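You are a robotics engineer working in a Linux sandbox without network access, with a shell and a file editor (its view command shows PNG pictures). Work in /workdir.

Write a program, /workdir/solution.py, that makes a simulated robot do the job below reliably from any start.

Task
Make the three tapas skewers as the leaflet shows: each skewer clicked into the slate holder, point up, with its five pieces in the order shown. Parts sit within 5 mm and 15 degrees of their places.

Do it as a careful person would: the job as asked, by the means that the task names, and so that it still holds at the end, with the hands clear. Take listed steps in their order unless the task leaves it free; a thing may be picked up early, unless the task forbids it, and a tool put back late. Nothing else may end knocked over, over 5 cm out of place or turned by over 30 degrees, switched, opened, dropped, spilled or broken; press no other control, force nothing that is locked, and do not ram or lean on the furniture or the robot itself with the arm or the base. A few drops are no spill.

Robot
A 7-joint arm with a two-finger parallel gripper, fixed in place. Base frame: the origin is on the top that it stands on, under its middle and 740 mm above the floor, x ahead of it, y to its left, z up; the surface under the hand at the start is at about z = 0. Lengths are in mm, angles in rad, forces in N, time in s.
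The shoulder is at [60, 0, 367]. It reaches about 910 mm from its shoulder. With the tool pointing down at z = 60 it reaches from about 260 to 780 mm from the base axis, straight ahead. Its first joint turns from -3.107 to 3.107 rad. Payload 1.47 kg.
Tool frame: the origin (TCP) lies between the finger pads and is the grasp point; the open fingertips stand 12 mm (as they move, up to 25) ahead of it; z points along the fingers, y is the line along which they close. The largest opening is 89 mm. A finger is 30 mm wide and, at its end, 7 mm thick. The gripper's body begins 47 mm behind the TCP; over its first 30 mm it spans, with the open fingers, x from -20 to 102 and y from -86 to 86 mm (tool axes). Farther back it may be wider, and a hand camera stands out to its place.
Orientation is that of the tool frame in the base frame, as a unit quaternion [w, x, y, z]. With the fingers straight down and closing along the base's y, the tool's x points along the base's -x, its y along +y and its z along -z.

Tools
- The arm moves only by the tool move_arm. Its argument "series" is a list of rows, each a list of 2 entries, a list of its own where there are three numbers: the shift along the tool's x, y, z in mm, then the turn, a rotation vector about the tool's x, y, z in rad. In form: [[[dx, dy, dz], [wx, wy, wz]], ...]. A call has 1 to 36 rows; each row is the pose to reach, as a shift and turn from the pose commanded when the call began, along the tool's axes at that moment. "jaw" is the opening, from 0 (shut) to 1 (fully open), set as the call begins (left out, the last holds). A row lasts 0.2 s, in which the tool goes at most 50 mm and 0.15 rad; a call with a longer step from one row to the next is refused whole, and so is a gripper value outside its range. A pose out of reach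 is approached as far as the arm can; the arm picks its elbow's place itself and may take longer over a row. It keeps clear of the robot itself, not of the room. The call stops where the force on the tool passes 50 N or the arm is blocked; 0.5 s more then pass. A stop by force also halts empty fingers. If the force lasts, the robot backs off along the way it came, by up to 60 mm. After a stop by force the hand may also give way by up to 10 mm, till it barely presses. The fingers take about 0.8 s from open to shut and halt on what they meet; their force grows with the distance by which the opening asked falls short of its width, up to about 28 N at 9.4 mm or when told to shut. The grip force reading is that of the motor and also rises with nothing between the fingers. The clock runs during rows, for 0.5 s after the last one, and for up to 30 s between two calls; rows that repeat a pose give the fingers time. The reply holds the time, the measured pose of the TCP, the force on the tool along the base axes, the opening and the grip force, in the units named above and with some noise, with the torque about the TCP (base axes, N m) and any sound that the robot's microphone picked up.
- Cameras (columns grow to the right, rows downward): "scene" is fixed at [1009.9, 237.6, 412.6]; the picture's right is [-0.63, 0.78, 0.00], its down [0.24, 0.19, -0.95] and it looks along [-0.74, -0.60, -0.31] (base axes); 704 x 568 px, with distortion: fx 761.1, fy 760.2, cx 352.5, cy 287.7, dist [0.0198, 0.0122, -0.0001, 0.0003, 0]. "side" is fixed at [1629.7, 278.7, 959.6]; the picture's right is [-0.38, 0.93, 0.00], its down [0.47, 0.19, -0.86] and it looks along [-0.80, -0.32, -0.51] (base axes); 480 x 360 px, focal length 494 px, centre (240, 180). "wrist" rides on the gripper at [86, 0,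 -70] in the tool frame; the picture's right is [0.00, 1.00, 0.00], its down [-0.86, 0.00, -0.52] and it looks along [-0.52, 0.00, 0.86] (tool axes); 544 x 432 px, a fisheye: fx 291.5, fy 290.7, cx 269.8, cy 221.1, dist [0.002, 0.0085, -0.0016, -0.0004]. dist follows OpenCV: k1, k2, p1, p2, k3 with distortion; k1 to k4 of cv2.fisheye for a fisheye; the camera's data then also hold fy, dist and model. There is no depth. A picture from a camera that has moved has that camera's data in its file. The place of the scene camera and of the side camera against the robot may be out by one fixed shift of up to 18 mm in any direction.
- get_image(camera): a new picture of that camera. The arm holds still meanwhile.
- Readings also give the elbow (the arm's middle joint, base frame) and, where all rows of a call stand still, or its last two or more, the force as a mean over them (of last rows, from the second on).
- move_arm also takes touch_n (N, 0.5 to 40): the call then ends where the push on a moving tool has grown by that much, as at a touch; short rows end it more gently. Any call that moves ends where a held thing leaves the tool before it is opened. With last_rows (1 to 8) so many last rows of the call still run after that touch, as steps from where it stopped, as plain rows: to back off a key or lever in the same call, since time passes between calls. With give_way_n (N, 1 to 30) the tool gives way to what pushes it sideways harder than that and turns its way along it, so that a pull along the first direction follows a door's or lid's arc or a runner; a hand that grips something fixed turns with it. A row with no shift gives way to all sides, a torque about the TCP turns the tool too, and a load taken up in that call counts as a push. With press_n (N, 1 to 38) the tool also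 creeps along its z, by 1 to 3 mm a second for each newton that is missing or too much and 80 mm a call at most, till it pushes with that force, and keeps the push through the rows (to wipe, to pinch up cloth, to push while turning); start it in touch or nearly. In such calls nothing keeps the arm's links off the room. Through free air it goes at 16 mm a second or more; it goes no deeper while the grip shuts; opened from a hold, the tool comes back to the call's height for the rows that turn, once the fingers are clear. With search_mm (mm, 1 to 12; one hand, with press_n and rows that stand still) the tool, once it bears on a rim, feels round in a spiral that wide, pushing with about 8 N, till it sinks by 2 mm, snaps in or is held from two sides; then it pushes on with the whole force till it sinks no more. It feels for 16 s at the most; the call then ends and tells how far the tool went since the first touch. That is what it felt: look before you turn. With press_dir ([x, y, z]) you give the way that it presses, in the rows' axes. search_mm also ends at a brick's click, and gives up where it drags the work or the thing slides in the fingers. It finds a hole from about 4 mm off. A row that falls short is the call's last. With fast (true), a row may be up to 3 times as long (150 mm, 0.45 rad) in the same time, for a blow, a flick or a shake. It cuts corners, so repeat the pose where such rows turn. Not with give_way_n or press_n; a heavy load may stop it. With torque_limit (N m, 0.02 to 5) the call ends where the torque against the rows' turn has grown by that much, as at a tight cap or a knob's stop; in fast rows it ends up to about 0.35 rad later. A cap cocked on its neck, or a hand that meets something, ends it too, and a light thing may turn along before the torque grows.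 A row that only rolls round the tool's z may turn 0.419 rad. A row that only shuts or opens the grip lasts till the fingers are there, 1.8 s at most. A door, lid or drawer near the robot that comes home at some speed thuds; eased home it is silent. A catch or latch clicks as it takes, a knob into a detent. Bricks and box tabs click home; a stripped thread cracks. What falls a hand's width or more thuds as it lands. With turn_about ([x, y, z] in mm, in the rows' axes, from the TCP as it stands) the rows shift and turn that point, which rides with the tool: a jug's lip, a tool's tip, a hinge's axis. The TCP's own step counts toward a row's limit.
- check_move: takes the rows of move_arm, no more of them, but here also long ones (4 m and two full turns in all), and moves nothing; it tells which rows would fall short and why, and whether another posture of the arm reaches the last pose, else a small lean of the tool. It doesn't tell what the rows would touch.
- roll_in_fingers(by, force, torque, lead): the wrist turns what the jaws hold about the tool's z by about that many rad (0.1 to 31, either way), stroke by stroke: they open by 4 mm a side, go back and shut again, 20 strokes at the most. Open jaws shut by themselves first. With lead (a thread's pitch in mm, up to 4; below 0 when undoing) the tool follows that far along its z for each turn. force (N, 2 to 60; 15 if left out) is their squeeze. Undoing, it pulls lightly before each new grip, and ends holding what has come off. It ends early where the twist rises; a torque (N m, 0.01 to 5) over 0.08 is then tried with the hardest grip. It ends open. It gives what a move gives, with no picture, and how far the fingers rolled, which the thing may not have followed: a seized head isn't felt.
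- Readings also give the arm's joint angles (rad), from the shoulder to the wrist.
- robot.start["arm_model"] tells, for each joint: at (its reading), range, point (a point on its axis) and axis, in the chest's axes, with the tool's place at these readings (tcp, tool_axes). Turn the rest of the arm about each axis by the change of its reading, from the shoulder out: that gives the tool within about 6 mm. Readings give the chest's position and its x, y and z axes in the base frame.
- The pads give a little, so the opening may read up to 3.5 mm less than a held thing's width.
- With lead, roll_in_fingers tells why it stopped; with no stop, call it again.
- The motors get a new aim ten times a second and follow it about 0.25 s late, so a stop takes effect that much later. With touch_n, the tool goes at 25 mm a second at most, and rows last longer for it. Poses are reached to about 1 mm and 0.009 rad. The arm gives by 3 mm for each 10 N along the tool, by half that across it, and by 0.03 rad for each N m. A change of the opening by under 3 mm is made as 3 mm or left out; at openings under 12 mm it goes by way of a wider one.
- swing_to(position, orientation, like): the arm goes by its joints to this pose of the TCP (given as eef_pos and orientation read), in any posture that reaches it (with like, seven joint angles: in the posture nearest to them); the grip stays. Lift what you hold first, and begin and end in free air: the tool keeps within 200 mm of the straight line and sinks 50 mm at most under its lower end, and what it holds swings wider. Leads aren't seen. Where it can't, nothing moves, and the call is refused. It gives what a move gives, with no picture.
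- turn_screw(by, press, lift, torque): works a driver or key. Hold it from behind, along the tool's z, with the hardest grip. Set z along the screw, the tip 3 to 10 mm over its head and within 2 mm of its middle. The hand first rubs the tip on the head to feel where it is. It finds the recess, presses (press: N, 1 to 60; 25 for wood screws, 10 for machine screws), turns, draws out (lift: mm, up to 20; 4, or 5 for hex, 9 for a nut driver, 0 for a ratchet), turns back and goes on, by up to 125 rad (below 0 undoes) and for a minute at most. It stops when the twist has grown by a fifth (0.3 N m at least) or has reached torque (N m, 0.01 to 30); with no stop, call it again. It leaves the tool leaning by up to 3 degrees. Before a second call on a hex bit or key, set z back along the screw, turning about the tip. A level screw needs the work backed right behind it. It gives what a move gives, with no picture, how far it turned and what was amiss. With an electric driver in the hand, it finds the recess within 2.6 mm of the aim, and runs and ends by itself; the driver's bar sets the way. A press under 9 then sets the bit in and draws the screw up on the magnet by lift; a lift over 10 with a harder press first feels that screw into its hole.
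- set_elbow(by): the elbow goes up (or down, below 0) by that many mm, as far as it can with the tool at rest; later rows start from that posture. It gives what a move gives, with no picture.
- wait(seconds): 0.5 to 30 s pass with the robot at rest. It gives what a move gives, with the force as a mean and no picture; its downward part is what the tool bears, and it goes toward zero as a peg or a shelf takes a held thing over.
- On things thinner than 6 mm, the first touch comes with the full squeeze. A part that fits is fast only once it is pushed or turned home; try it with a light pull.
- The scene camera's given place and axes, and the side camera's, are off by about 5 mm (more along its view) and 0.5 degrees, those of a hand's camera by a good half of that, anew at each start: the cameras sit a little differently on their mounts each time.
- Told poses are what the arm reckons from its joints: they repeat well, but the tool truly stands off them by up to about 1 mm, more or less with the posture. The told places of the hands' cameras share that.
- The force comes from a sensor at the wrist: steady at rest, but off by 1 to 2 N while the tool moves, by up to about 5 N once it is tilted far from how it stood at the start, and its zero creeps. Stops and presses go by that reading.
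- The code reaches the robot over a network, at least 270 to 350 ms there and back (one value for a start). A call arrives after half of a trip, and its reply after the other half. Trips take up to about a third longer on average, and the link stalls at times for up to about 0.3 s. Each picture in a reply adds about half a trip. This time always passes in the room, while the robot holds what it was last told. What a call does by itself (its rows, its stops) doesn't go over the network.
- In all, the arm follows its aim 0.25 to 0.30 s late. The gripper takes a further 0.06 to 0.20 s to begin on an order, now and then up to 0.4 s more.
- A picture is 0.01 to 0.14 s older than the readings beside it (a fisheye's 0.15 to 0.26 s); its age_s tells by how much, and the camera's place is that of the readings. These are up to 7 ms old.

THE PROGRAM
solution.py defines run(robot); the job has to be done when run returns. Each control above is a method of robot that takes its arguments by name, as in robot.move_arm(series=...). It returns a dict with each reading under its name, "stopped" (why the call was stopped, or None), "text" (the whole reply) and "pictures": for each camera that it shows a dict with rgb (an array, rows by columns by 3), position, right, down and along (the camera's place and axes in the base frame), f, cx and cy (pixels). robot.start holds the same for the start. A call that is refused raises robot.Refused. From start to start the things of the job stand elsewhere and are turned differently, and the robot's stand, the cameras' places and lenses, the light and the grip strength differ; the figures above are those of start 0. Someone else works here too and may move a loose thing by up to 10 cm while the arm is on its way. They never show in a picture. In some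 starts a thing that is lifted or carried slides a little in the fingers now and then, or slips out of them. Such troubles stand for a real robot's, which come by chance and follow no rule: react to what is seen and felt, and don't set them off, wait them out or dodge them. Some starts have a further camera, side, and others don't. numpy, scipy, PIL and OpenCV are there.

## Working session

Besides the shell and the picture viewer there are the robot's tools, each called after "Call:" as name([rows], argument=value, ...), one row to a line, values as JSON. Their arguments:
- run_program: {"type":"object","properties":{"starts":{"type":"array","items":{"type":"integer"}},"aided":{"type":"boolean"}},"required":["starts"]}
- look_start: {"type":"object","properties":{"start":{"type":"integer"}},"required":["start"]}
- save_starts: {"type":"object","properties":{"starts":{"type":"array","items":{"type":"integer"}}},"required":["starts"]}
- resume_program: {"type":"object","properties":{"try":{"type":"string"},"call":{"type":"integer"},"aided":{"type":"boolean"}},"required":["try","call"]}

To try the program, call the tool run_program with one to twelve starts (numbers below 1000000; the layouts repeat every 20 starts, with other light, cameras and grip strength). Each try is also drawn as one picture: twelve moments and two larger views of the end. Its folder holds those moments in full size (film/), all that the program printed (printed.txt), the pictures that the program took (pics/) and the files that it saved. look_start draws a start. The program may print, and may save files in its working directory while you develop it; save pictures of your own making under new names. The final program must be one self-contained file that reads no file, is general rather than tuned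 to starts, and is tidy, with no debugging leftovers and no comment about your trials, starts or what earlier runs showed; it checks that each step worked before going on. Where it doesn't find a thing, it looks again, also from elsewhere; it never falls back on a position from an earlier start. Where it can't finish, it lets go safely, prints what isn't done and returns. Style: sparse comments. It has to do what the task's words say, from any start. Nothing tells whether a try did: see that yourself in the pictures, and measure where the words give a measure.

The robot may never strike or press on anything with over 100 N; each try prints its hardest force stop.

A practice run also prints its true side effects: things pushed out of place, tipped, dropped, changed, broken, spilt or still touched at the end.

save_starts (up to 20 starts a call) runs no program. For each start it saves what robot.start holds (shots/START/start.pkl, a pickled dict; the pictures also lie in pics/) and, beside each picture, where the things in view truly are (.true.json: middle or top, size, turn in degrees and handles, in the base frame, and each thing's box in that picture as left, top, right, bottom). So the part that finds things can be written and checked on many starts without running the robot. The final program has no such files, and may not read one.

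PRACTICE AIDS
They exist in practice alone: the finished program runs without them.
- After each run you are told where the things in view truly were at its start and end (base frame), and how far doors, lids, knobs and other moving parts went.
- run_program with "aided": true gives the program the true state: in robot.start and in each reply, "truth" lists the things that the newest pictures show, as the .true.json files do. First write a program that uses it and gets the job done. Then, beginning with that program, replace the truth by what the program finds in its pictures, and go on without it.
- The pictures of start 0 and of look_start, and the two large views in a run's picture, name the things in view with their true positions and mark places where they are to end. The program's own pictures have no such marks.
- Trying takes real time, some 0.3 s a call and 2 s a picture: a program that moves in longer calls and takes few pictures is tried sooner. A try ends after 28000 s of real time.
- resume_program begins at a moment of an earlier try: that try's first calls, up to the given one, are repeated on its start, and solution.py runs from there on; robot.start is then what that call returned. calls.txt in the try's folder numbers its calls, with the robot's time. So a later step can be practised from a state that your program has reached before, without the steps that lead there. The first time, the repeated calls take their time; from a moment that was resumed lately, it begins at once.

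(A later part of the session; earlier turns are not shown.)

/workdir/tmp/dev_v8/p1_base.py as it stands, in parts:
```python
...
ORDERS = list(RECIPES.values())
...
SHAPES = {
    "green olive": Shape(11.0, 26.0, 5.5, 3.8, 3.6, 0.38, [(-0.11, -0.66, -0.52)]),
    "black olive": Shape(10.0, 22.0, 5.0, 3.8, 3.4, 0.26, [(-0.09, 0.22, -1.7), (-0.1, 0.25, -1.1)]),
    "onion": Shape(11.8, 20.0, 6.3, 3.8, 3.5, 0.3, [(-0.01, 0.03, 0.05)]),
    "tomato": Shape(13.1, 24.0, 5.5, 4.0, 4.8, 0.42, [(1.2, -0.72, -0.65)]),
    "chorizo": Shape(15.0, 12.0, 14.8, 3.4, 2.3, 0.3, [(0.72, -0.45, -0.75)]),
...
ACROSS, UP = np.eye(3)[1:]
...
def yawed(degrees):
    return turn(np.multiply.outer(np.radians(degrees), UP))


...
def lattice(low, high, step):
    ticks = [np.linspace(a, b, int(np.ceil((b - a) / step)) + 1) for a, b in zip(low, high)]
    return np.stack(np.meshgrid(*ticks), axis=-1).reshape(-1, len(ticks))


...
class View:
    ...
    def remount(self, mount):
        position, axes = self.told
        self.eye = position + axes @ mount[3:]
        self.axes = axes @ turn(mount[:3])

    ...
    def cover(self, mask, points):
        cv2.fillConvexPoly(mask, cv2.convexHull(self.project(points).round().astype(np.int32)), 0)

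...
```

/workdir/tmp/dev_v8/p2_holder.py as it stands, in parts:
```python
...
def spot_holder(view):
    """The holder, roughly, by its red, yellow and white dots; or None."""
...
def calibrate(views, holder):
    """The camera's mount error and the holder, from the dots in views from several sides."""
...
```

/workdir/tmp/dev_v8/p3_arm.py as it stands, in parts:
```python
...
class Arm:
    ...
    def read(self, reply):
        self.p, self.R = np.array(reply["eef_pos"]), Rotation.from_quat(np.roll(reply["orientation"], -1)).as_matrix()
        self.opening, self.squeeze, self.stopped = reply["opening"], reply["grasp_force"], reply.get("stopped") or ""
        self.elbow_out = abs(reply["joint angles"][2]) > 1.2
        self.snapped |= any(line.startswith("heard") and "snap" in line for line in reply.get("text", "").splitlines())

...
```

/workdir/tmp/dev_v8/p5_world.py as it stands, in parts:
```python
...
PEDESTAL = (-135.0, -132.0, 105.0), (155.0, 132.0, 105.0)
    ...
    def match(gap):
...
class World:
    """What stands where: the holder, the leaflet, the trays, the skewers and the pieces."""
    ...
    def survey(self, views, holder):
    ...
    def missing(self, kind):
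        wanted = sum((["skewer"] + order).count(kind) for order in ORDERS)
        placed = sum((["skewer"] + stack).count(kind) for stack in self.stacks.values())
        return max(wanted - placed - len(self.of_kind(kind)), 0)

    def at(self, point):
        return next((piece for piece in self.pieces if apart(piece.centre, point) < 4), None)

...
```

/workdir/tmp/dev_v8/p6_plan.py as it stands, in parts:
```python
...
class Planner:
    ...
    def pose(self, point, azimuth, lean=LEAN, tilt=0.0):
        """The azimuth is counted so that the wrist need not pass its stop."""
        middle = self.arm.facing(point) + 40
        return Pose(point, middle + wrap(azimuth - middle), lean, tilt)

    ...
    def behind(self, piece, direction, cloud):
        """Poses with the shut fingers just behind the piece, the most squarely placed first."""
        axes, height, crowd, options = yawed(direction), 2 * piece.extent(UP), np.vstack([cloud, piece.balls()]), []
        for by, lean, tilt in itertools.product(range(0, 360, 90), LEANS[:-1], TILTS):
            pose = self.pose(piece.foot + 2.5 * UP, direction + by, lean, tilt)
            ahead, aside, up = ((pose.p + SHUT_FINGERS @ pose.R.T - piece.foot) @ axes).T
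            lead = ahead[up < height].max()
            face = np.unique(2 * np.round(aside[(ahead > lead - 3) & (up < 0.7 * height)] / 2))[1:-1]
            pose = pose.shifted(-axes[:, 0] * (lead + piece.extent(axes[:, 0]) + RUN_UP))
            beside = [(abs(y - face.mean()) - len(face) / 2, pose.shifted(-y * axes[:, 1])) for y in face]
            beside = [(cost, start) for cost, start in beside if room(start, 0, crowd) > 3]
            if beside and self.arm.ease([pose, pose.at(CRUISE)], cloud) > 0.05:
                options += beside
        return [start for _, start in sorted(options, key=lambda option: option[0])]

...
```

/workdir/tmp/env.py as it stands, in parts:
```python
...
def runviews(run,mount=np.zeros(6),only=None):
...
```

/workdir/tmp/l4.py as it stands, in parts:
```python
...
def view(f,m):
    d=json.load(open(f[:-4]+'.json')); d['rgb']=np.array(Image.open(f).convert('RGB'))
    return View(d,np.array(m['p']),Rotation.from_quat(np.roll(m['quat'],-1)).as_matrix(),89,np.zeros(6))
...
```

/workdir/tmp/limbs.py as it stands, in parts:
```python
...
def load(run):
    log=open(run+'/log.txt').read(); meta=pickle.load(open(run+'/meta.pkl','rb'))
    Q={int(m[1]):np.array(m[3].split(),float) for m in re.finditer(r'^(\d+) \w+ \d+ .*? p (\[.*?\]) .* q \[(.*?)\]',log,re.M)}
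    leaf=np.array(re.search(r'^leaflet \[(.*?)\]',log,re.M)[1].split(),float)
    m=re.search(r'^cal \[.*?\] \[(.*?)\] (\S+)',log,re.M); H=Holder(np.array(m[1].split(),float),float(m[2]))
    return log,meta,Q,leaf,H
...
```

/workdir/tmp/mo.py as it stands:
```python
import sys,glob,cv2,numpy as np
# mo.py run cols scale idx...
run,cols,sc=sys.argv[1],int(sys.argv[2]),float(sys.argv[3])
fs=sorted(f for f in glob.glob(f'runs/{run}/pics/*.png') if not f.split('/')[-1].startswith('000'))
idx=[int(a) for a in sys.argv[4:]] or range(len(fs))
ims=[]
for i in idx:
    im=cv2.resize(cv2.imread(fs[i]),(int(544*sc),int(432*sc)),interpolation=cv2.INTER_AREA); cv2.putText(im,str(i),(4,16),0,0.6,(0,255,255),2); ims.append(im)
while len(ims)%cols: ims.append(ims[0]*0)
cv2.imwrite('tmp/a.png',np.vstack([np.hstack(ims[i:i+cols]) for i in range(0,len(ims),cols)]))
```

```bash
cd /workdir && sed -n '1010,1102p;1145,1168p' runs/049_start7/log.txt | cut -c1-260
```

```text
   suspect black olive [-166.1  -95.2    7.3] [ 1.  -0.3  0. ] [0.21, 0.33, 0.11, 1.37]
   suspect black olive [ 271.  -246.8   37.5] [-0.8  0.6  0. ] [0.17, 0.33, 0.05, 1.47]
   suspect black olive [ 202.3 -246.3   38.5] [-0.9  0.4  0. ] [0.12, 0.26, 0.09, 1.42]
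   suspect black olive [ 261.6 -313.4   45.1] [ 1.  -0.2  0. ] [0.09, 0.22, 0.0, 1.11]
   suspect black olive [  31.1 -107.    10.2] [-0.2  1.   0. ] [0.2, 0.17, 0.34, 0.71]
   suspect black olive [ 375.4 -318.9    9.9] [1.  0.3 0. ] [0.12, 0.2, 0.12, 1.11]
   suspect black olive [ 207.  -313.4   40.5] [-0.8 -0.5  0. ] [0.11, 0.16, 0.15, 0.92]
   suspect black olive [ 380.3 -245.5   38.7] [-1.   0.1  0. ] [0.05, 0.2, 0.05, 1.44]
   suspect black olive [126.6 -93.6  16.5] [-0.2  1.   0. ] [0.07, 0.22, 0.2, 1.87]
world 1 [('black olive', [402.0, -263.0, 10.0])] {0: ['gherkin', 'onion', 'tomato', 'black olive', 'green olive'], 1: ['chorizo', 'cheese', 'green olive', 'cheese', 'tomato'], 2: ['chorizo', 'onion', 'gherkin', 'green olive']}
TRUE black olive [ 402. -263.   10.] [127.  17. -22.] 90 32.0
## examine black olive 402.1 -263.1 9.6
580 move_ 18 {'jaw': 1.0} t 1244.9 p [405.9, -266.0, 78.4] F [0.1, -1.0, 0.8] o 88.8 0.2 q [-1.1  0.9  0.5  1.6 -0.3  1.4 -2.9]  
581 pic 151 wrist
## examine black olive 402.1 -263.1 9.6
582 move_ 5  t 1247.4 p [405.5, -266.2, 234.1] F [-0.1, -1.4, 0.5] o 88.8 0.0 q [-1.1  0.6  0.6  1.6 -0.2  1.7 -2.9]  
583 move_ 15 {'jaw': 1.0} t 1251.4 p [298.4, -324.8, 78.0] F [0.0, -0.8, 0.5] o 88.8 0.1 q [-1.4  0.7  0.4  2.   0.2  1.1 -2.7]  
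584 pic 152 wrist
## examine black olive 402.1 -263.1 9.6
585 move_ 5  t 1253.9 p [298.2, -325.2, 234.5] F [0.1, -1.1, 0.6] o 88.8 0.1 q [-1.5  0.4  0.4  1.9  0.2  1.4 -2.6]  
586 move_ 11 {'jaw': 1.0} t 1257.1 p [322.9, -365.6, 78.3] F [0.2, -1.0, 0.8] o 88.8 0.1 q [-1.5  0.7  0.3  2.   0.5  0.9 -2.5]  
587 pic 153 wrist
## examine black olive 402.1 -263.1 9.6
588 move_ 5  t 1259.7 p [322.6, -366.1, 234.4] F [0.0, -1.2, 0.7] o 88.8 0.1 q [-1.5  0.3  0.4  2.   0.5  1.2 -2.3]  
589 move_ 11 {'jaw': 1.0} t 1262.8 p [486.4, -350.5, 77.7] F [0.1, -0.9, 0.6] o 88.8 0.1 q [-1.1  1.   0.4  1.3  0.2  1.3 -2.4]  
590 pic 154 wrist
   fit black olive [ 402.8 -263.1   10.6] [-58.9  80.8   0. ] [0.27, 0.45, 0.1, 1.82]
   fit gherkin [ 401.  -264.5    8.5] [  0.   0. 100.] [-0.17, 0.28, 0.18, 4.23]
## push black olive [ 400.8 -231.1    3.1] [-90. -12. -22.] [   0.1 -107.     0. ]
swinging
591 move_ 7  t 1275.5 p [486.0, -349.9, 355.2] F [0.1, -0.9, 0.3] o 88.8 0.1 q [-1.2  0.7  0.5  1.1  0.2  1.8 -2.2]  
592 swing 0  t 1280.3 p [407.5, -234.4, 356.9] F [-0.1, -1.4, 1.0] o 88.8 0.0 q [-0.5 -0.3 -0.   2.2 -0.2  1.1  1.1]  
593 move_ 11 {'jaw': 0.0} t 1284.4 p [410.6, -232.9, 76.4] F [0.2, -1.0, 1.1] o 0.0 22.5 q [-0.5  0.6 -0.1  2.   0.   1.   1. ]  
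594 move_ 2  t 1285.7 p [410.2, -232.4, 61.3] F [0.0, -1.1, 0.8] o 0.0 22.8 q [-0.5  0.6 -0.1  2.   0.   1.   1. ]  
595 move_ 7 {'touch_n': 3} t 1288.1 p [410.7, -232.3, 32.1] F [0.8, -1.5, 2.8] o 0.0 22.8 q [-0.5  0.7 -0.1  2.   0.   0.9  1. ]  
596 move_ 23 {'touch_n': 2} t 1289.5 p [409.7, -232.2, 32.0] F [-0.2, -1.6, 1.4] o 0.0 22.8 q [-0.5  0.7 -0.1  2.   0.   0.9  1. ] stopped in row 2: the force on the tool changed by as much as was asked; the commanded pose now lies on the row's line, as far al
597 pic 155 wrist
598 move_ 2  t 1291.3 p [410.3, -232.1, 31.8] F [-1.0, -0.9, 3.9] o 0.0 23.2 q [-0.5  0.7 -0.1  2.   0.   0.9  1. ]  
MISHAP the black olive is hemmed in
599 move_ 8  t 1294.0 p [410.8, -232.6, 354.6] F [0.0, -1.3, 0.9] o 0.0 22.5 q [-0.5  0.2 -0.1  1.7 -0.   1.7  1. ]  
600 move_ 2 {'jaw': 1.0} t 1296.1 p [410.9, -232.4, 353.9] F [-0.2, -1.5, 0.7] o 88.8 0.1 q [-0.5  0.2 -0.1  1.7 -0.   1.7  1. ]  ['mean force: [-0.06, -1.35, 0.76]']
601 swing 0  t 1301.0 p [315.1, -334.3, 357.2] F [-0.2, -1.4, 0.9] o 88.8 0.0 q [-1.  -0.1 -0.   2.1  0.1  1.3 -2.2]  
## survey (0, -40)
602 move_ 5  t 1302.8 p [309.4, -321.2, 318.6] F [-0.1, -1.4, 0.7] o 88.8 0.0 q [-0.9 -0.1 -0.   2.2  0.   1.1 -2.5]  
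603 pic 156 wrist
## survey (-240, -30)
604 move_ 9  t 1306.0 p [67.7, -311.4, 310.9] F [-0.1, -0.8, 0.9] o 88.8 0.0 q [-1.3 -0.3 -0.4  2.4  0.1  1.3 -2.4]  
605 pic 157 wrist
## survey (-130, -20)
606 move_ 4  t 1308.3 p [177.5, -304.4, 291.3] F [-0.1, -1.1, 0.7] o 88.4 0.0 q [-1.1 -0.1 -0.4  2.3  0.4  1.5 -2.5]  
607 pic 158 wrist
## survey (0, 0)
608 move_ 7  t 1311.2 p [309.7, -285.6, 246.7] F [-0.1, -1.1, 0.9] o 88.8 0.1 q [-1.   0.3 -0.1  2.   0.3  1.5 -2.8]  
609 pic 159 wrist
## survey (60, 20)
610 move_ 13  t 1315.3 p [366.6, -260.8, 261.1] F [-0.1, -1.3, 0.8] o 88.8 0.1 q [-0.9 -0.2  0.1  2.6  0.5  0.7 -1.3]  
611 pic 160 wrist
## survey (280, 0)
612 move_ 7  t 1318.2 p [587.9, -281.2, 250.2] F [0.0, -1.1, 0.7] o 88.8 0.1 q [-0.7  0.4  0.2  1.8  0.2  0.8 -1. ]  
613 pic 161 wrist
## survey (200, -40)
614 move_ 8  t 1321.2 p [506.0, -326.0, 261.3] F [0.3, -1.0, 1.1] o 88.8 0.1 q [-1.2  0.5  0.4  1.6  0.5  1.3 -2.1]  
615 pic 162 wrist
cal [ 2.9  0.3 -1.2  2.2  1.8 -3. ] [ 274.7 -280.1   32.5] 0.04 [114.8 109.3  87.5]
leaflet [ 261.2 -454.1    0.1] 0.12233255
skewer? [ 124.5 -441.8    0. ] 0.08
skewer? [ 349.  -269.8    0. ] 0.17
skewer? [ 190.7 -282.8    0. ] 0.16
skewer? [ 267.  -272.8    0. ] 0.15
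skewer? [ 266.  -465.6    0. ] 0.12
skewer? [ 157.  -441.3    0. ] 0.09
skewer? [ 124.5 -441.8    0. ] 0.08
on skewer [-1.9 -0.5  0. ] 0 [-0.22, 0.31, 0.29, 5.33]
   suspect black olive [ 91.1 -92.1  10.6] [ 1. -0.  0.] [0.21, 0.24, 0.17, 0.66]
   suspect black olive [ 402.2 -263.1   10.7] [ 0.5 -0.9  0. ] [0.29, 0.51, 0.03, 1.88]
   suspect black olive [ -49.8 -113.    11.7] [ 1.  -0.1  0. ] [0.13, 0.26, 0.09, 1.35]
   suspect black olive [  18.1 -106.3    8.2] [-0.2  1.   0. ] [0.21, 0.17, 0.34, 0.67]
   suspect black olive [ 329.6 -245.    37.2] [ 1.  -0.3  0. ] [0.09, 0.21, 0.06, 1.23]
   suspect black olive [  47.5 -106.2    8.7] [-0.2  1.   0. ] [0.13, 0.17, 0.33, 1.31]
   suspect black olive [114.4 -91.8  10.7] [ 0.3 -0.9  0. ] [0.08, 0.23, 0.22, 1.86]
   suspect black olive [ 175.9 -245.9   41.8] [1.  0.1 0. ] [0.0, 0.17, 0.01, 1.41]
   suspect black olive [ 251.4 -312.3   41. ] [0.3 0.9 0. ] [0.0, 0.13, 0.03, 1.14]
   suspect black olive [  98.  -112.6   11.5] [0. 0. 1.] [0.06, 0.28, 0.2, 2.43]
world 1 [('black olive', [91.0, -92.0, 11.0])] {0: ['gherkin', 'onion', 'tomato', 'black olive', 'green olive'], 1: ['chorizo', 'cheese', 'green olive', 'cheese', 'tomato'], 2: ['chorizo', 'onion', 'gherkin', 'green olive']}
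TRUE black olive [ 402. -263.   10.] [127.  17. -23.] 90 32.0
## examine black olive 91.1 -92.1 10.6
616 move_ 17 {'jaw': 1.0} t 1337.5 p [97.5, -100.0, 233.5] F [0.2, -1.3, 1.0] o 88.8 0.1 q [-1.1 -0.6 -0.2  2.8 -0.   1.5 -3.1]  ["out of reach, approached as far as the arm can: row 13 (row 13: the arm would meet the robot's body; short by 6.0 mm and 0.017 ra
swinging
617 move_ 3  t 1338.7 p [97.8, -100.2, 234.9] F [0.0, -1.0, 0.8] o 88.8 0.1 q [-1.1 -0.6 -0.2  2.8 -0.   1.5 -3.1]  ["out of reach, approached as far as the arm can: row 1 (row 1: the arm would meet the robot's body; short by 39.0 mm and 0.0 rad)"]
618 swing 0  t 1340.9 p [193.5, -398.9, 357.7] F [-0.1, -1.3, 1.0] o 88.8 0.0 q [-1.3 -0.1 -0.   2.1  0.1  1.3 -2.2]  
619 move_ 15 {'jaw': 1.0} t 1344.0 p [95.0, -102.7, 236.0] F [0.2, -1.1, 0.7] o 88.8 0.1 q [-1.1 -0.6 -0.2  2.8 -0.1  1.5 -3.1]  ["out of reach, approached as far as the arm can: row 11 (row 11: the arm would meet the robot's body; short by 7.0 mm and 0.017 ra
MISHAP a pose is out of reach
620 move_ 3  t 1345.1 p [95.0, -103.7, 239.2] F [0.1, -1.0, 1.0] o 88.8 0.0 q [-1.1 -0.6 -0.2  2.8 -0.   1.5 -3.1]  ["out of reach, approached as far as the arm can: row 1 (row 1: the arm would meet the robot's body; short by 37.0 mm and 0.0 rad)"]
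   suspect black olive [ 381.1 -245.3   37.9] [ 1.  -0.1  0. ] [0.05, 0.21, 0.05, 1.48]
   suspect black olive [ -51.9 -109.6    7.8] [-0.4  0.9  0. ] [0.14, 0.15, 0.34, 1.08]
   suspect black olive [ 178.  -245.3   38.9] [ 1.  -0.1  0. ] [0.02, 0.18, 0.0, 1.34]
   suspect black olive [124.7 -93.   13.4] [-0.4  0.9  0. ] [0.06, 0.23, 0.2, 2.01]
   suspect black olive [-103.3 -111.1    9. ] [-0.5  0.9  0. ] [0.08, 0.21, 0.4, 2.28]
world 1 [('black olive', [-170.0, -95.0, 6.0])] {0: ['gherkin', 'onion', 'tomato', 'black olive', 'green olive'], 1: ['chorizo', 'cheese', 'green olive', 'cheese', 'tomato'], 2: ['chorizo', 'onion', 'gherkin', 'green olive']}
TRUE black olive [ 402. -263.   10.] [127.  17. -22.] 90 32.0
## examine black olive -169.5 -94.7 6.4
swinging
638 move_ 3  t 1382.9 p [461.8, -324.1, 355.1] F [0.0, -1.2, 0.7] o 88.8 0.1 q [-1.2  0.3  0.4  1.6  0.5  1.5 -2.1]  
639 swing 0  t 1386.3 p [-328.2, -159.7, 356.9] F [-0.2, -1.4, 1.1] o 88.8 0.0 q [-2.6 -0.1 -0.3  2.1  0.1  1.3 -2.2]  
640 move_ 11 {'jaw': 1.0} t 1389.4 p [-173.3, -92.5, 145.1] F [-0.5, -1.7, 1.5] o 88.8 0.1 q [-2.6  0.1 -0.5  2.6  0.5  1.1 -2.8]  
641 pic 170 wrist
## examine black olive -169.5 -94.7 6.4
swinging
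642 move_ 5  t 1392.8 p [-173.9, -91.8, 355.1] F [-0.1, -1.5, 1.2] o 88.8 0.1 q [-2.6 -0.4 -0.5  2.4  0.3  1.6 -2.4]  
REFUSED swing_to it found no way there; nothing moved
643 move_ 5  t 1395.9 p [-331.0, -151.9, 357.6] F [-0.4, -1.3, 1.0] o 88.8 0.0 q [-2.5 -0.2 -0.3  2.1  0.1  1.2 -1.9]  
REFUSED swing_to it found no way there; nothing moved
644 move_ 1  t 1397.3 p [-331.7, -151.0, 357.3] F [-0.3, -1.5, 1.0] o 88.8 0.1 q [-2.5 -0.2 -0.3  2.1  0.1  1.2 -1.9]  
645 swing 0  t 1399.5 p [-359.6, 12.3, 357.5] F [-0.4, -1.4, 1.1] o 88.8 0.0 q [-2.6 -0.1 -0.6  2.1  0.1  1.3 -2.2]  
646 move_ 12 {'jaw': 1.0} t 1403.3 p [-238.8, 8.0, 241.1] F [0.1, -1.5, 0.9] o 88.8 0.0 q [-3.1  0.1 -0.2  2.2  0.1  1.5 -3.1]  ['out of reach, approached as far as the arm can: row 10 (row 10: joint 1, 7 at its end (1 is at the shoulder); short by 10.0 mm and
MISHAP a pose is out of reach
647 move_ 3  t 1405.0 p [-238.6, 8.1, 355.7] F [-0.1, -1.6, 0.8] o 88.8 0.0 q [-2.6 -0.1 -0.6  2.   0.   1.8 -3. ]  
```

```bash
cd /workdir && n=$(grep -n "MISHAP stopped in row 5" runs/049_start4/log.txt | cut -d: -f1); sed -n "$((n-26)),$((n+6))p" runs/049_start4/log.txt | cut -c1-300; echo; for n in $(grep -n "MISHAP a pose" runs/049_start4/log.txt | cut -d: -f1); do sed -n "$((n-7)),${n}p" runs/049_start4/log.txt | cut -c1-260; echo; done
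```

```text
   suspect black olive [ 271.1 -310.5   45.1] [0.2 1.  0. ] [0.04, 0.16, 0.03, 1.09]
   suspect black olive [ 374.9 -241.9    8.5] [ 1. -0.  0.] [0.04, 0.2, 0.03, 1.42]
   suspect black olive [ 175.2 -312.8   38.5] [-0.2  1.   0. ] [0.02, 0.15, 0.0, 1.07]
   suspect black olive [128.2 -90.6  10.5] [1. 0. 0.] [0.02, 0.26, 0.0, 1.99]
   suspect black olive [ 304.  -262.3   43.3] [0. 0. 1.] [0.34, 0.37, 0.47, 1.66]
   suspect black olive [  33.  -106.1    9.9] [-0.2  1.   0. ] [0.14, 0.11, 0.34, 0.77]
   suspect black olive [ 176.8 -245.2   39.1] [ 1. -0.  0.] [0.01, 0.17, 0.0, 1.36]
   suspect black olive [ -94.6 -109.9    6.3] [ 1. -0.  0.] [0.11, 0.3, 0.07, 1.79]
world 3 [('cheese', [218.0, -259.0, 40.0]), ('tomato', [61.0, -410.0, 16.0]), ('black olive', [-162.0, -94.0, 10.0])] {0: ['gherkin', 'onion', 'tomato', 'black olive', 'green olive'], 1: ['chorizo', 'cheese', 'green olive'], 2: ['chorizo', 'onion', 'gherkin', 'green olive']}
TRUE black olive [ 304. -262.   43.] [29. 18. 11.] 0 180.0
TRUE cheese cube [ 218. -259.   40.] [-57.  20.   8.] 0 -164.0
## examine black olive -161.6 -94.0 9.6
swinging
904 move_ 3  t 2022.7 p [442.2, -321.1, 354.5] F [-3.4, -0.2, -0.3] o 88.4 0.0 q [-1.2  0.3  0.3  1.7  0.5  1.5 -2.1]  
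905 swing 0  t 2026.0 p [-327.2, -164.3, 356.9] F [-2.2, -1.1, -0.1] o 88.4 0.2 q [-2.5 -0.1 -0.3  2.1  0.1  1.3 -2.2]  
906 move_ 11 {'jaw': 1.0} t 2029.9 p [-166.2, -91.6, 148.3] F [-3.6, -2.5, -0.8] o 88.4 0.1 q [-2.5  0.  -0.5  2.6  0.5  1.1 -2.8]  
907 pic 301 wrist
## examine black olive -161.6 -94.0 9.6
swinging
908 move_ 5  t 2032.4 p [-165.1, -90.8, 355.1] F [-3.2, -2.2, -0.9] o 88.4 0.0 q [-2.6 -0.5 -0.5  2.4  0.3  1.6 -2.4]  
REFUSED swing_to it found no way there; nothing moved
909 move_ 5  t 2035.4 p [-330.0, -154.8, 357.0] F [-1.8, -1.4, -0.3] o 88.4 0.1 q [-2.6 -0.2 -0.3  2.1  0.1  1.2 -1.9]  
REFUSED swing_to it found no way there; nothing moved
910 move_ 1  t 2037.5 p [-330.9, -154.4, 357.3] F [-1.8, -1.4, -0.2] o 88.4 0.1 q [-2.6 -0.2 -0.3  2.1  0.1  1.2 -1.9]  
911 swing 0  t 2039.1 p [-360.1, 14.3, 357.0] F [-2.0, -1.5, -0.4] o 88.4 0.0 q [-2.7 -0.1 -0.6  2.1  0.1  1.3 -2.2]  
912 move_ 12 {'jaw': 1.0} t 2040.9 p [-325.3, 13.8, 326.2] F [-2.2, -2.0, -0.5] o 88.4 0.0 q [-2.6 -0.1 -0.6  2.1  0.1  1.3 -2.5] stopped in row 5: the arm was blocked (arm near the robot's body); the commanded pose is now the measured one ['stops so far: 1', "stopped in row 5: the arm was blocked (
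MISHAP stopped in row 5: the arm was blocked (arm near the robot's body)
913 move_ 1  t 2042.0 p [-325.3, 13.1, 355.2] F [-2.0, -1.8, -0.3] o 88.4 0.2 q [-2.6 -0.1 -0.6  2.1  0.1  1.4 -2.4]  ['stops so far: 1']
914 move_ 2 {'jaw': 1.0} t 2043.2 p [-325.6, 13.6, 355.4] F [-2.3, -1.5, -0.3] o 88.4 0.0 q [-2.6 -0.1 -0.6  2.1  0.1  1.4 -2.4]  ['mean force: [-2.23, -1.57, -0.31]', 'stops so far: 1']
915 swing 0  t 2046.2 p [316.8, -332.4, 357.3] F [-2.1, -1.0, 0.2] o 88.4 0.0 q [-1.1 -0.1  0.1  2.1  0.2  1.3 -2.2]  ['stops so far: 1']
## survey (0, -40)
916 move_ 5  t 2048.0 p [276.0, -320.1, 318.2] F [-1.3, -0.9, 0.1] o 88.4 0.1 q [-1.1 -0.2  0.1  2.3  0.1  1.2 -2.6]  ['stops so far: 1']
917 pic 302 wrist

## examine black olive -39.5 -110.5 7.4
789 move_ 4  t 1773.5 p [-44.6, -111.4, 233.5] F [-4.4, -1.6, -0.7] o 88.4 0.1 q [-2.2 -0.4 -0.3  2.7  0.1  1.4 -2.8]  
790 move_ 14 {'jaw': 1.0} t 1777.7 p [-136.1, -23.6, 155.5] F [-2.9, -2.3, -0.3] o 88.4 0.0 q [-2.9 -0.1 -0.5  2.7  0.3  1.1 -2.9]  ["out of reach, approached as far as the arm can: row 13 (row 13: the arm would meet the robot's body; short by 10.0 mm and 0.0 
swinging
791 move_ 5  t 1779.1 p [-135.5, -24.0, 245.5] F [-3.1, -2.5, -0.4] o 88.4 0.0 q [-3.  -0.4 -0.4  2.7  0.2  1.4 -2.7]  ["out of reach, approached as far as the arm can: row 3 (row 3: the arm would meet the robot's body; short by 30.0 mm and 0.0 rad)"]
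792 swing 0  t 1781.0 p [-356.8, -57.6, 357.5] F [-2.0, -1.4, 0.3] o 88.4 0.0 q [-2.6 -0.1 -0.5  2.1  0.1  1.3 -2.2]  
793 move_ 12 {'jaw': 1.0} t 1784.8 p [-136.1, -23.6, 154.7] F [-2.7, -2.2, -0.6] o 88.4 0.0 q [-2.9 -0.1 -0.5  2.7  0.3  1.1 -2.9]  ["out of reach, approached as far as the arm can: row 11 (row 11: the arm would meet the robot's body; short by 9.0 mm and 0.0 r
MISHAP a pose is out of reach

823 move_ 5  t 1843.4 p [-112.5, -109.1, 355.1] F [-3.8, -2.2, -0.5] o 88.4 0.1 q [-2.6 -0.6 -0.3  2.5  0.3  1.7 -2.4]  
REFUSED swing_to it found no way there; nothing moved
824 move_ 5  t 1846.4 p [-295.3, -224.0, 357.0] F [-2.1, -1.4, 0.2] o 88.4 0.1 q [-2.5 -0.2 -0.1  2.1  0.2  1.2 -1.9]  
REFUSED swing_to it found no way there; nothing moved
825 move_ 1  t 1847.8 p [-296.4, -222.6, 356.8] F [-1.8, -1.4, 0.4] o 88.4 0.1 q [-2.5 -0.2 -0.1  2.1  0.2  1.2 -1.9]  
826 swing 0  t 1850.1 p [-360.4, 9.2, 357.3] F [-2.0, -1.6, 0.2] o 88.4 0.0 q [-2.7 -0.1 -0.5  2.1  0.1  1.3 -2.2]  
827 move_ 12 {'jaw': 1.0} t 1854.4 p [-133.4, 7.3, 176.0] F [-3.5, -2.7, -0.3] o 88.4 0.0 q [-2.9 -0.1 -0.5  2.7  0.1  1.2 -3. ]  ["out of reach, approached as far as the arm can: row 11 (row 11: the arm would meet the robot's body; short by 27.0 mm and 0.0 ra
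MISHAP a pose is out of reach
```

```bash
cd /workdir && python tmp/mo.py 049_start7 3 1.0 151 155 157 158 170 159 && grep -h 'suspect' runs/049_start*/log.txt | python -c "
import sys,re,collections
c=collections.Counter()
for l in sys.stdin:
    m=re.match(r'\s*suspect (.*?) \[(.*?)\]',l); x,y,z=map(float,m[2].split())
    if y>-170: c[(m[1],int(round(x/25)*25),int(round(y/25)*25))]+=1
for k in sorted(c): print(k,c[k])
"; grep -h -A5 '## push' runs/049_start*/log.txt | grep -v 'swing\|pic' | grep 'push\|touch_n' | cut -c1-150
```

```text
('black olive', -175, -100) 3
('black olive', -150, -100) 1
('black olive', -100, -100) 12
('black olive', -75, -125) 3
('black olive', -75, -100) 7
('black olive', -50, -125) 1
('black olive', -50, -100) 9
('black olive', -25, -100) 3
('black olive', 0, -100) 4
('black olive', 25, -125) 1
('black olive', 25, -100) 19
('black olive', 50, -125) 1
('black olive', 50, -100) 4
('black olive', 75, -100) 3
('black olive', 100, -125) 5
('black olive', 100, -100) 13
('black olive', 125, -100) 18
('cheese', 100, -125) 6
('onion', 100, -125) 2
('onion', 250, -150) 2
('onion', 275, -150) 1
('onion', 450, -125) 1
('onion', 475, -125) 1
('onion', 500, -125) 2
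('onion', 525, -125) 1
('onion', 625, -125) 1
('onion', 650, -125) 1
('onion', 700, -150) 1
## push gherkin [ 297.  -272.    35.4] [165.   0.  45.] [ -8.6 -31.9   0. ]
127 move_ 7 {'touch_n': 3} t 275.9 p [301.7, -255.0, 57.9] F [0.8, -0.2, 0.0] o 0.0 22.1 q [-0.9  0.4  0.4  2.6 -1.7  0.9 -1.8]  
128 move_ 8 {'touch_n': 2} t 278.3 p [292.6, -286.4, 57.9] F [0.8, -0.3, -0.4] o 0.0 21.5 q [-0.9  0.5  0.3  2.6 -1.8  0.9 -1.8]  
## push onion [ 449.4 -286.8    3.3] [ 90. -12.  22.] [ 0. 65.  0.]
267 move_ 7 {'touch_n': 3} t 559.2 p [459.0, -286.4, 32.3] F [-0.3, -0.2, 0.6] o 0.0 21.8 q [-0.6  0.8  0.1  1.9 -0.6  0.9 -1.6] stopped in row 7: the
268 move_ 15 {'touch_n': 2} t 563.1 p [458.5, -220.5, 31.5] F [0.1, -0.4, 0.0] o 0.0 22.4 q [-0.5  0.7  0.1  2.  -0.6  0.8 -1.5]  
## push black olive [ 311.2 -305.9   35. ] [105.  25. -45.] [-3.9 14.5  0. ]
903 move_ 7 {'touch_n': 3} t 2010.6 p [293.6, -313.9, 60.8] F [-0.3, 1.5, 0.1] o 0.0 21.4 q [-2.5  1.4  1.1  2.1 -0.6  1.  -2.9]  
904 move_ 4 {'touch_n': 2} t 2012.3 p [290.2, -298.7, 60.6] F [-0.5, 0.5, 0.7] o 0.0 21.9 q [-2.5  1.4  1.1  2.2 -0.7  1.  -2.9]  
## push black olive [ 288.1 -252.3   33.5] [-180.    0.   36.] [82. -0.  0.]
## push black olive [ 356.5 -257.5   31.5] [ -0.   0. -45.] [137.   -0.1   0. ]
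1001 move_ 7 {'touch_n': 3} t 2239.3 p [356.8, -239.9, 54.0] F [0.4, 0.4, 0.2] o 0.0 19.1 q [-2.4 -1.   2.4  2.6  0.8 -0.2 -0.5]  
1002 move_ 29 {'touch_n': 2} t 2246.0 p [493.1, -240.2, 53.7] F [0.4, 0.2, 0.2] o 0.0 18.0 q [-2.3 -1.3  2.2  2.2  0.8  0.2 -0.5]  
## push cheese [ 242.5 -294.4   34.9] [-165.1    0.   -45. ] [-7.  26.1  0. ]
## push gherkin [ 305.3 -265.7   34.6] [  0.1   0.  -45. ] [  0.1 -39.    0. ]
## push black olive [ 400.8 -231.1    3.1] [-90. -12. -22.] [   0.1 -107.     0. ]
## push black olive [ 400.9 -230.9    3. ] [-90. -12. -22.] [   0. -107.    0.]
## push cheese [ 136.8 -332.3   34.7] [-0.1  0.  45. ] [ 0.1 27.   0. ]
## push cheese [ 144.5 -275.    34.8] [105.1   0.   45. ] [-103.3  -27.9    0. ]
259 move_ 8 {'touch_n': 3} t 574.7 p [161.1, -270.4, 57.3] F [-1.3, 0.5, 0.0] o 0.0 18.7 q [-1.7  0.7  0.8  2.5 -1.3  1.3 -1.6]  
260 move_ 23 {'touch_n': 2} t 580.3 p [58.7, -298.9, 57.1] F [-1.2, 0.7, 0.0] o 0.0 18.2 q [-1.9  0.5  0.7  2.6 -1.5  1.1 -1.7]  
## push cheese [  54.9 -284.2    2.7] [-90.   0.  22.] [  -0. -137.    0.]
```

View /workdir/tmp/a.png

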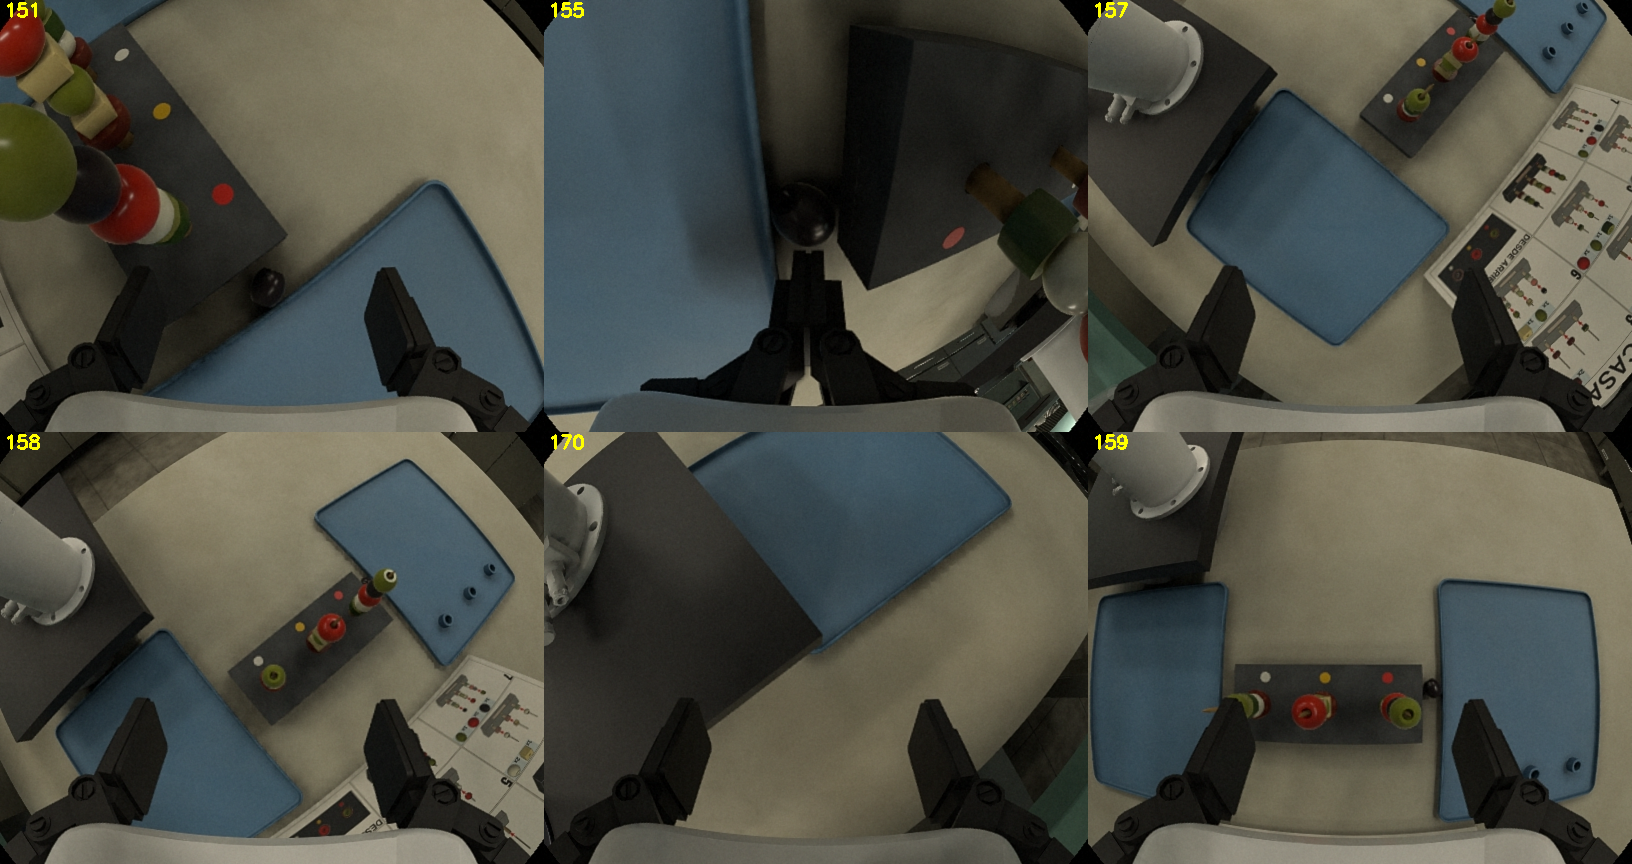

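```bash
cd /workdir && grep -ln 'stacks *=\|stacks\[.*\] *=\|stacks.update' dev/e*.py tmp/*.py; cat tmp/env.py | head -60; cat tmp/r7.py; cat tmp/reach.py; grep -n PEDESTAL dev/p*.py
```

```text
tmp/final_v7.py
tmp/final_v8.py
tmp/r6.py
tmp/r7.py
tmp/r8.py
tmp/reach.py
tmp/t5.py
import sys,glob,time,json,pickle,os; sys.path.insert(0,'/workdir/tmp')
for _f in sorted(glob.glob('/workdir/dev/p[0-9]_*.py')): exec(compile(open(_f).read(),_f,'exec'))
from cam import load
def note(*a):
    if os.environ.get("N"): print(*a)
def tag(*a): pass
np.set_printoptions(precision=2,suppress=True,linewidth=200)
def quatR(q): return Rotation.from_quat(np.roll(q,-1)).as_matrix()
def runviews(run,mount=np.zeros(6),only=None):
    M=pickle.load(open(f'/workdir/runs/{run}/meta.pkl','rb'))
    fs=sorted(f for f in glob.glob(f'/workdir/runs/{run}/pics/*.png') if not os.path.basename(f).startswith('000'))
    fs=fs[len(fs)-len(M):]
    out=[]
    for i,(f,m) in enumerate(zip(fs,M)):
        if m['cam']!='wrist' or (only and not only(i,m)): continue
        v=View(load(f[:-4]),np.array(m['p']),quatR(m['quat']),m['opening'],mount); v.tag=m['tag']; v.truth=m['truth']; v.i=i; v.run=run; out.append(v)
    return out
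def startview(s):
    d=pickle.load(open(f'/workdir/shots/{s}/start.pkl','rb'))
    v=View(d['pictures']['wrist'],np.array(d['eef_pos']),quatR(d['orientation']),d['opening'],np.zeros(6))
    v.truth=json.load(open(f'/workdir/shots/{s}/pics/000_wrist.true.json'))['things']; return v
exec(open('/workdir/tmp/reach.py').read())
cook=setup(sys.argv[1]); w,pl=cook.world,cook.planner
ALL=list(w.pieces); rng=np.random.default_rng(1)
def state(p): return 'T' if p.upright and pl.taking(p) else 'R' if not p.upright and pl.righting(p) else 's' if pl.shifting(p) else None
for kind,layer,lying,x,y in eval(sys.argv[2]):
    w.stacks={i:ORDERS[i][:layer+(i<1)] for i in range(3)}; others=[q for q in ALL if abs(q.centre[0]-w.holder.top[0])>140][layer*2:]; w.dismissed=[]; r=SHAPES[kind].radius; t=time.time()
    p=put(w,kind,x,y,lying)
    out=f'{kind:11s} L{layer} {"ly" if lying else "up"} '
    for k in range(6):
        w.pieces=others+[p]; out+=f'({x:.0f},{y:.0f})'
        if s:=state(p): out+=' '+s; break
        w.dismissed.append(p.centre)
        w.forget(p); s=pl.pushing(p)
        if not s: out+=' STUCK'; break
        by=s[1].point-s[0].point; L=np.linalg.norm(by); c=p.centre+by/L*(L-7)+[*rng.normal(0,2,2),0]
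        out+=' [%d %d %d]'%(wrap(s[0].angles[0]-bearing(by)),*s[0].angles[1:])
        on=w.surface(p.centre)>18
        if on and w.surface(c)<18: c=c+by/L*15
        x,y,_=(c-w.holder.top)@yawed(w.holder.yaw)
        if abs(x)<110 and (45<abs(y)<45+r or not on and abs(y)<45): y=np.sign(y)*(45+r)
        p=put(w,kind,x,y,lying and lying+rng.normal(0,30))
    else: out+=' LONG'
    print(out,round(time.time()-t),flush=True)
exec(open('/workdir/tmp/env.py').read())
class Fake:
    def __init__(s,n): s.start=pickle.load(open(f'/workdir/shots/{n}/start.pkl','rb')); s.Refused=KeyError
def setup(run):
    f=f'/workdir/tmp/w_{run}.pkl'
    cook=Cook(Fake(int(run.split('start')[1])%20)); w=cook.world
    if not os.path.exists(f):
        V=[v for v in runviews(run,only=lambda i,m:i<12) if v.tag.startswith('survey')][:7]
        m,h=calibrate(V,spot_holder(V[0]))
        table = h.top + lattice((-90, 65, -32), (90, 100, -32), 8) @ yawed(h.yaw).T
        white=np.median(np.vstack([v.at(v.rgb, table)[v.at(v.free, table) > 0.99] for v in V]),axis=0)
        for v in V: v.remount(m); v.white=white
        w.survey(V,h)
        pickle.dump((h.top,h.yaw,w.table,w.leaflet,w.trays,w.sockets,[(p.kind,p.centre) for p in w.pieces]),open(f,'wb'))
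    top,yaw,w.table,w.leaflet,w.trays,w.sockets,P=pickle.load(open(f,'rb'))
    w.holder=Holder(top,yaw); w.pieces=[Piece(k,c) for k,c in P if k!='skewer']
    return cook
def fill(w,layers): w.stacks={i:ORDERS[i][:layers] for i in range(3)}
def put(w,kind,x,y,lying=None):
    c=w.holder.place(x,y); z=w.surface(c); s=SHAPES[kind]
    if lying is None: return Piece(kind,[*c[:2],z+s.height/2])
    return Piece(kind,[*c[:2],z+s.radius],yawed(lying)@turn([0,np.pi/2,0]))
def fits(w,p):
    for foot,top,r in w.posts():
        if apart(foot,p.centre)<p.shape.radius+6.5: return False
    return True
dev/p5_world.py:6:PEDESTAL = (-135.0, -132.0, 105.0), (155.0, 132.0, 105.0)
dev/p5_world.py:169:                 (on_leaflet(self.leaflet, lattice(*LEAFLET, 11)), 4.0), (lattice(*PEDESTAL, 14), 2.0)]
dev/p5_world.py:184:        view.cover(mask, lattice(*PEDESTAL, 60))
```

```bash
cd /workdir && cat > tmp/r9.py <<'E'
exec(open('/workdir/tmp/env.py').read())
import multiprocessing as mp
def one(job):
    run,k=job
    M=pickle.load(open(f'/workdir/runs/{run}/meta.pkl','rb'))
    idx=[i for i,m in enumerate(M) if m['tag'].startswith('survey')]
    groups=[[idx[0]]]
    for i in idx[1:]:
        if i==groups[-1][-1]+1 and len(groups[-1])<7: groups[-1].append(i)
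        else: groups.append([i])
    def views(g):
        V=runviews(run,only=lambda i,m:i in g); return V
    V=views(groups[0]); h0=spot_holder(V[0])
    if k>=len(groups) or -k>len(groups): return ''
    V=views(groups[k]); m,h=calibrate(V,h0)
    table = h.top + lattice((-90, 65, -32), (90, 100, -32), 8) @ yawed(h.yaw).T
    white=np.median(np.vstack([v.at(v.rgb, table)[v.at(v.free, table) > 0.99] for v in V]),axis=0)
    for v in V: v.remount(m); v.white=white
    w=World(); sus=[]
    if k: w.stacks={i:list(ORDERS[i][:5 if i<2 else 4]) for i in range(3)}
    globals()['note']=lambda *a: sus.append(a[2].round().astype(int).tolist()) if a[0]=='   suspect' and a[1]=='black olive' else None
    w.survey(V,h)
    return f'{run} {k} n={len(w.pieces)} missing={[x for x in SHAPES if w.missing(x)]} '+(f'{[(p.kind,p.centre.round().tolist()) for p in w.pieces]} near plate: {[s for s in sus if s[1]>-170]}' if k else '')
if __name__=='__main__':
    if sys.argv[1]=='late': jobs=[(r,k) for r in ('049_start7','049_start4','049_start15') for k in (-1,-2,-3,-4,-5,-6)]
    else:
        by={}
        for f in sorted(glob.glob('/workdir/runs/0[34]*/meta.pkl')):
            r=f.split('/')[-2]; M=pickle.load(open(f,'rb'))
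            if sum(m['tag'].startswith('survey') for m in M[:12])>=7 and M[0]['n']<12: by[int(r.split('start')[1])%20]=r
        jobs=[(r,0) for _,r in sorted(by.items())]
    with mp.Pool(4) as p:
        for o in p.imap(one,jobs): print(o,flush=True)
E
python - <<'E'
p='dev/p5_world.py'; s=open(p).read()
s=s.replace("        view.cover(mask, lattice(*PEDESTAL, 60))\n","        view.cover(mask, lattice([*PEDESTAL[0][:2], self.table], PEDESTAL[1], 60))\n")
open(p,'w').write(s)
p='dev/p6_plan.py'; s=open(p).read()
old="pose = self.pose(piece.foot + 2.5 * UP, direction + by, lean, tilt)"
assert old in s
s=s.replace(old,"pose = self.pose(piece.foot + 4.5 * UP, direction + by, lean, tilt)")
open(p,'w').write(s)
E
nproc; export OMP_NUM_THREADS=1; time python tmp/r9.py late; time python tmp/r9.py first
```

```text
2
049_start7 -1 n=1 missing=[] [('black olive', [402.0, -263.0, 11.0])] near plate: []
049_start7 -2 n=1 missing=[] [('black olive', [402.0, -263.0, 11.0])] near plate: []
049_start7 -3 n=1 missing=[] [('black olive', [402.0, -263.0, 11.0])] near plate: []
049_start7 -4 n=1 missing=[] [('black olive', [403.0, -263.0, 12.0])] near plate: []
049_start7 -5 n=1 missing=[] [('black olive', [402.0, -263.0, 10.0])] near plate: []
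049_start7 -6 n=1 missing=[] [('black olive', [402.0, -263.0, 11.0])] near plate: []
049_start4 -1 n=2 missing=[] [('tomato', [63.0, -411.0, 17.0]), ('black olive', [489.0, -484.0, 9.0])] near plate: []
049_start4 -2 n=2 missing=[] [('tomato', [59.0, -408.0, 17.0]), ('black olive', [301.0, -262.0, 44.0])] near plate: []
049_start4 -3 n=2 missing=[] [('tomato', [62.0, -411.0, 17.0]), ('black olive', [-231.0, -137.0, 10.0])] near plate: [[-231, -137, 10]]
049_start4 -4 n=2 missing=[] [('tomato', [60.0, -409.0, 16.0]), ('black olive', [304.0, -261.0, 43.0])] near plate: []
049_start4 -5 n=2 missing=[] [('tomato', [59.0, -408.0, 16.0]), ('black olive', [302.0, -261.0, 43.0])] near plate: []
049_start4 -6 n=3 missing=[] [('tomato', [61.0, -410.0, 16.0]), ('green olive', [214.0, -276.0, 45.0]), ('black olive', [304.0, -263.0, 43.0])] near plate: []
049_start15 -1 n=2 missing=[] [('green olive', [351.0, -296.0, 45.0]), ('black olive', [-181.0, -215.0, 8.0])] near plate: []
049_start15 -2 n=1 missing=[] [('black olive', [-131.0, -210.0, 8.0])] near plate: []
037_start20 0 n=18 missing=[] 
037_start21 0 n=18 missing=[] 
043_start102 0 n=18 missing=[] 
043_start103 0 n=18 missing=[] 
049_start4 0 n=18 missing=[] 
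049_start7 0 n=18 missing=[] 
038_start28 0 n=18 missing=[] 
049_start9 0 n=18 missing=[] 
046_start10 0 n=18 missing=[] 
047_start11 0 n=18 missing=[] 
034_start32 0 n=18 missing=[] 
037_start34 0 n=18 missing=[] 
049_start15 0 n=18 missing=[] 
043_start16 0 n=18 missing=[] 
045_start117 0 n=18 missing=[] 
033_start38 0 n=18 missing=[] 
038_start39 0 n=18 missing=[] multiprocessing.pool.RemoteTraceback: 
"""
Traceback (most recent call last):
  File "/workdir/tmp/r9.py", line 15, in one
    V=views(groups[k]); m,h=calibrate(V,h0)
                            ~~~~~~~~~^^^^^^
  File "/workdir/dev/p2_holder.py", line 88, in calibrate
    raise Trouble("the holder's dots are not seen well enough")
Trouble: the holder's dots are not seen well enough
"""

The above exception was the direct cause of the following exception:

Traceback (most recent call last):
  File "/workdir/tmp/r9.py", line 33, in <module>
    for o in p.imap(one,jobs): print(o,flush=True)
             ~~~~~~^^^^^^^^^^
Trouble: the holder's dots are not seen well enough

real	1m30.684s
user	2m53.900s
sys	0m5.427s

real	1m32.581s
user	2m55.117s
sys	0m4.977s
```

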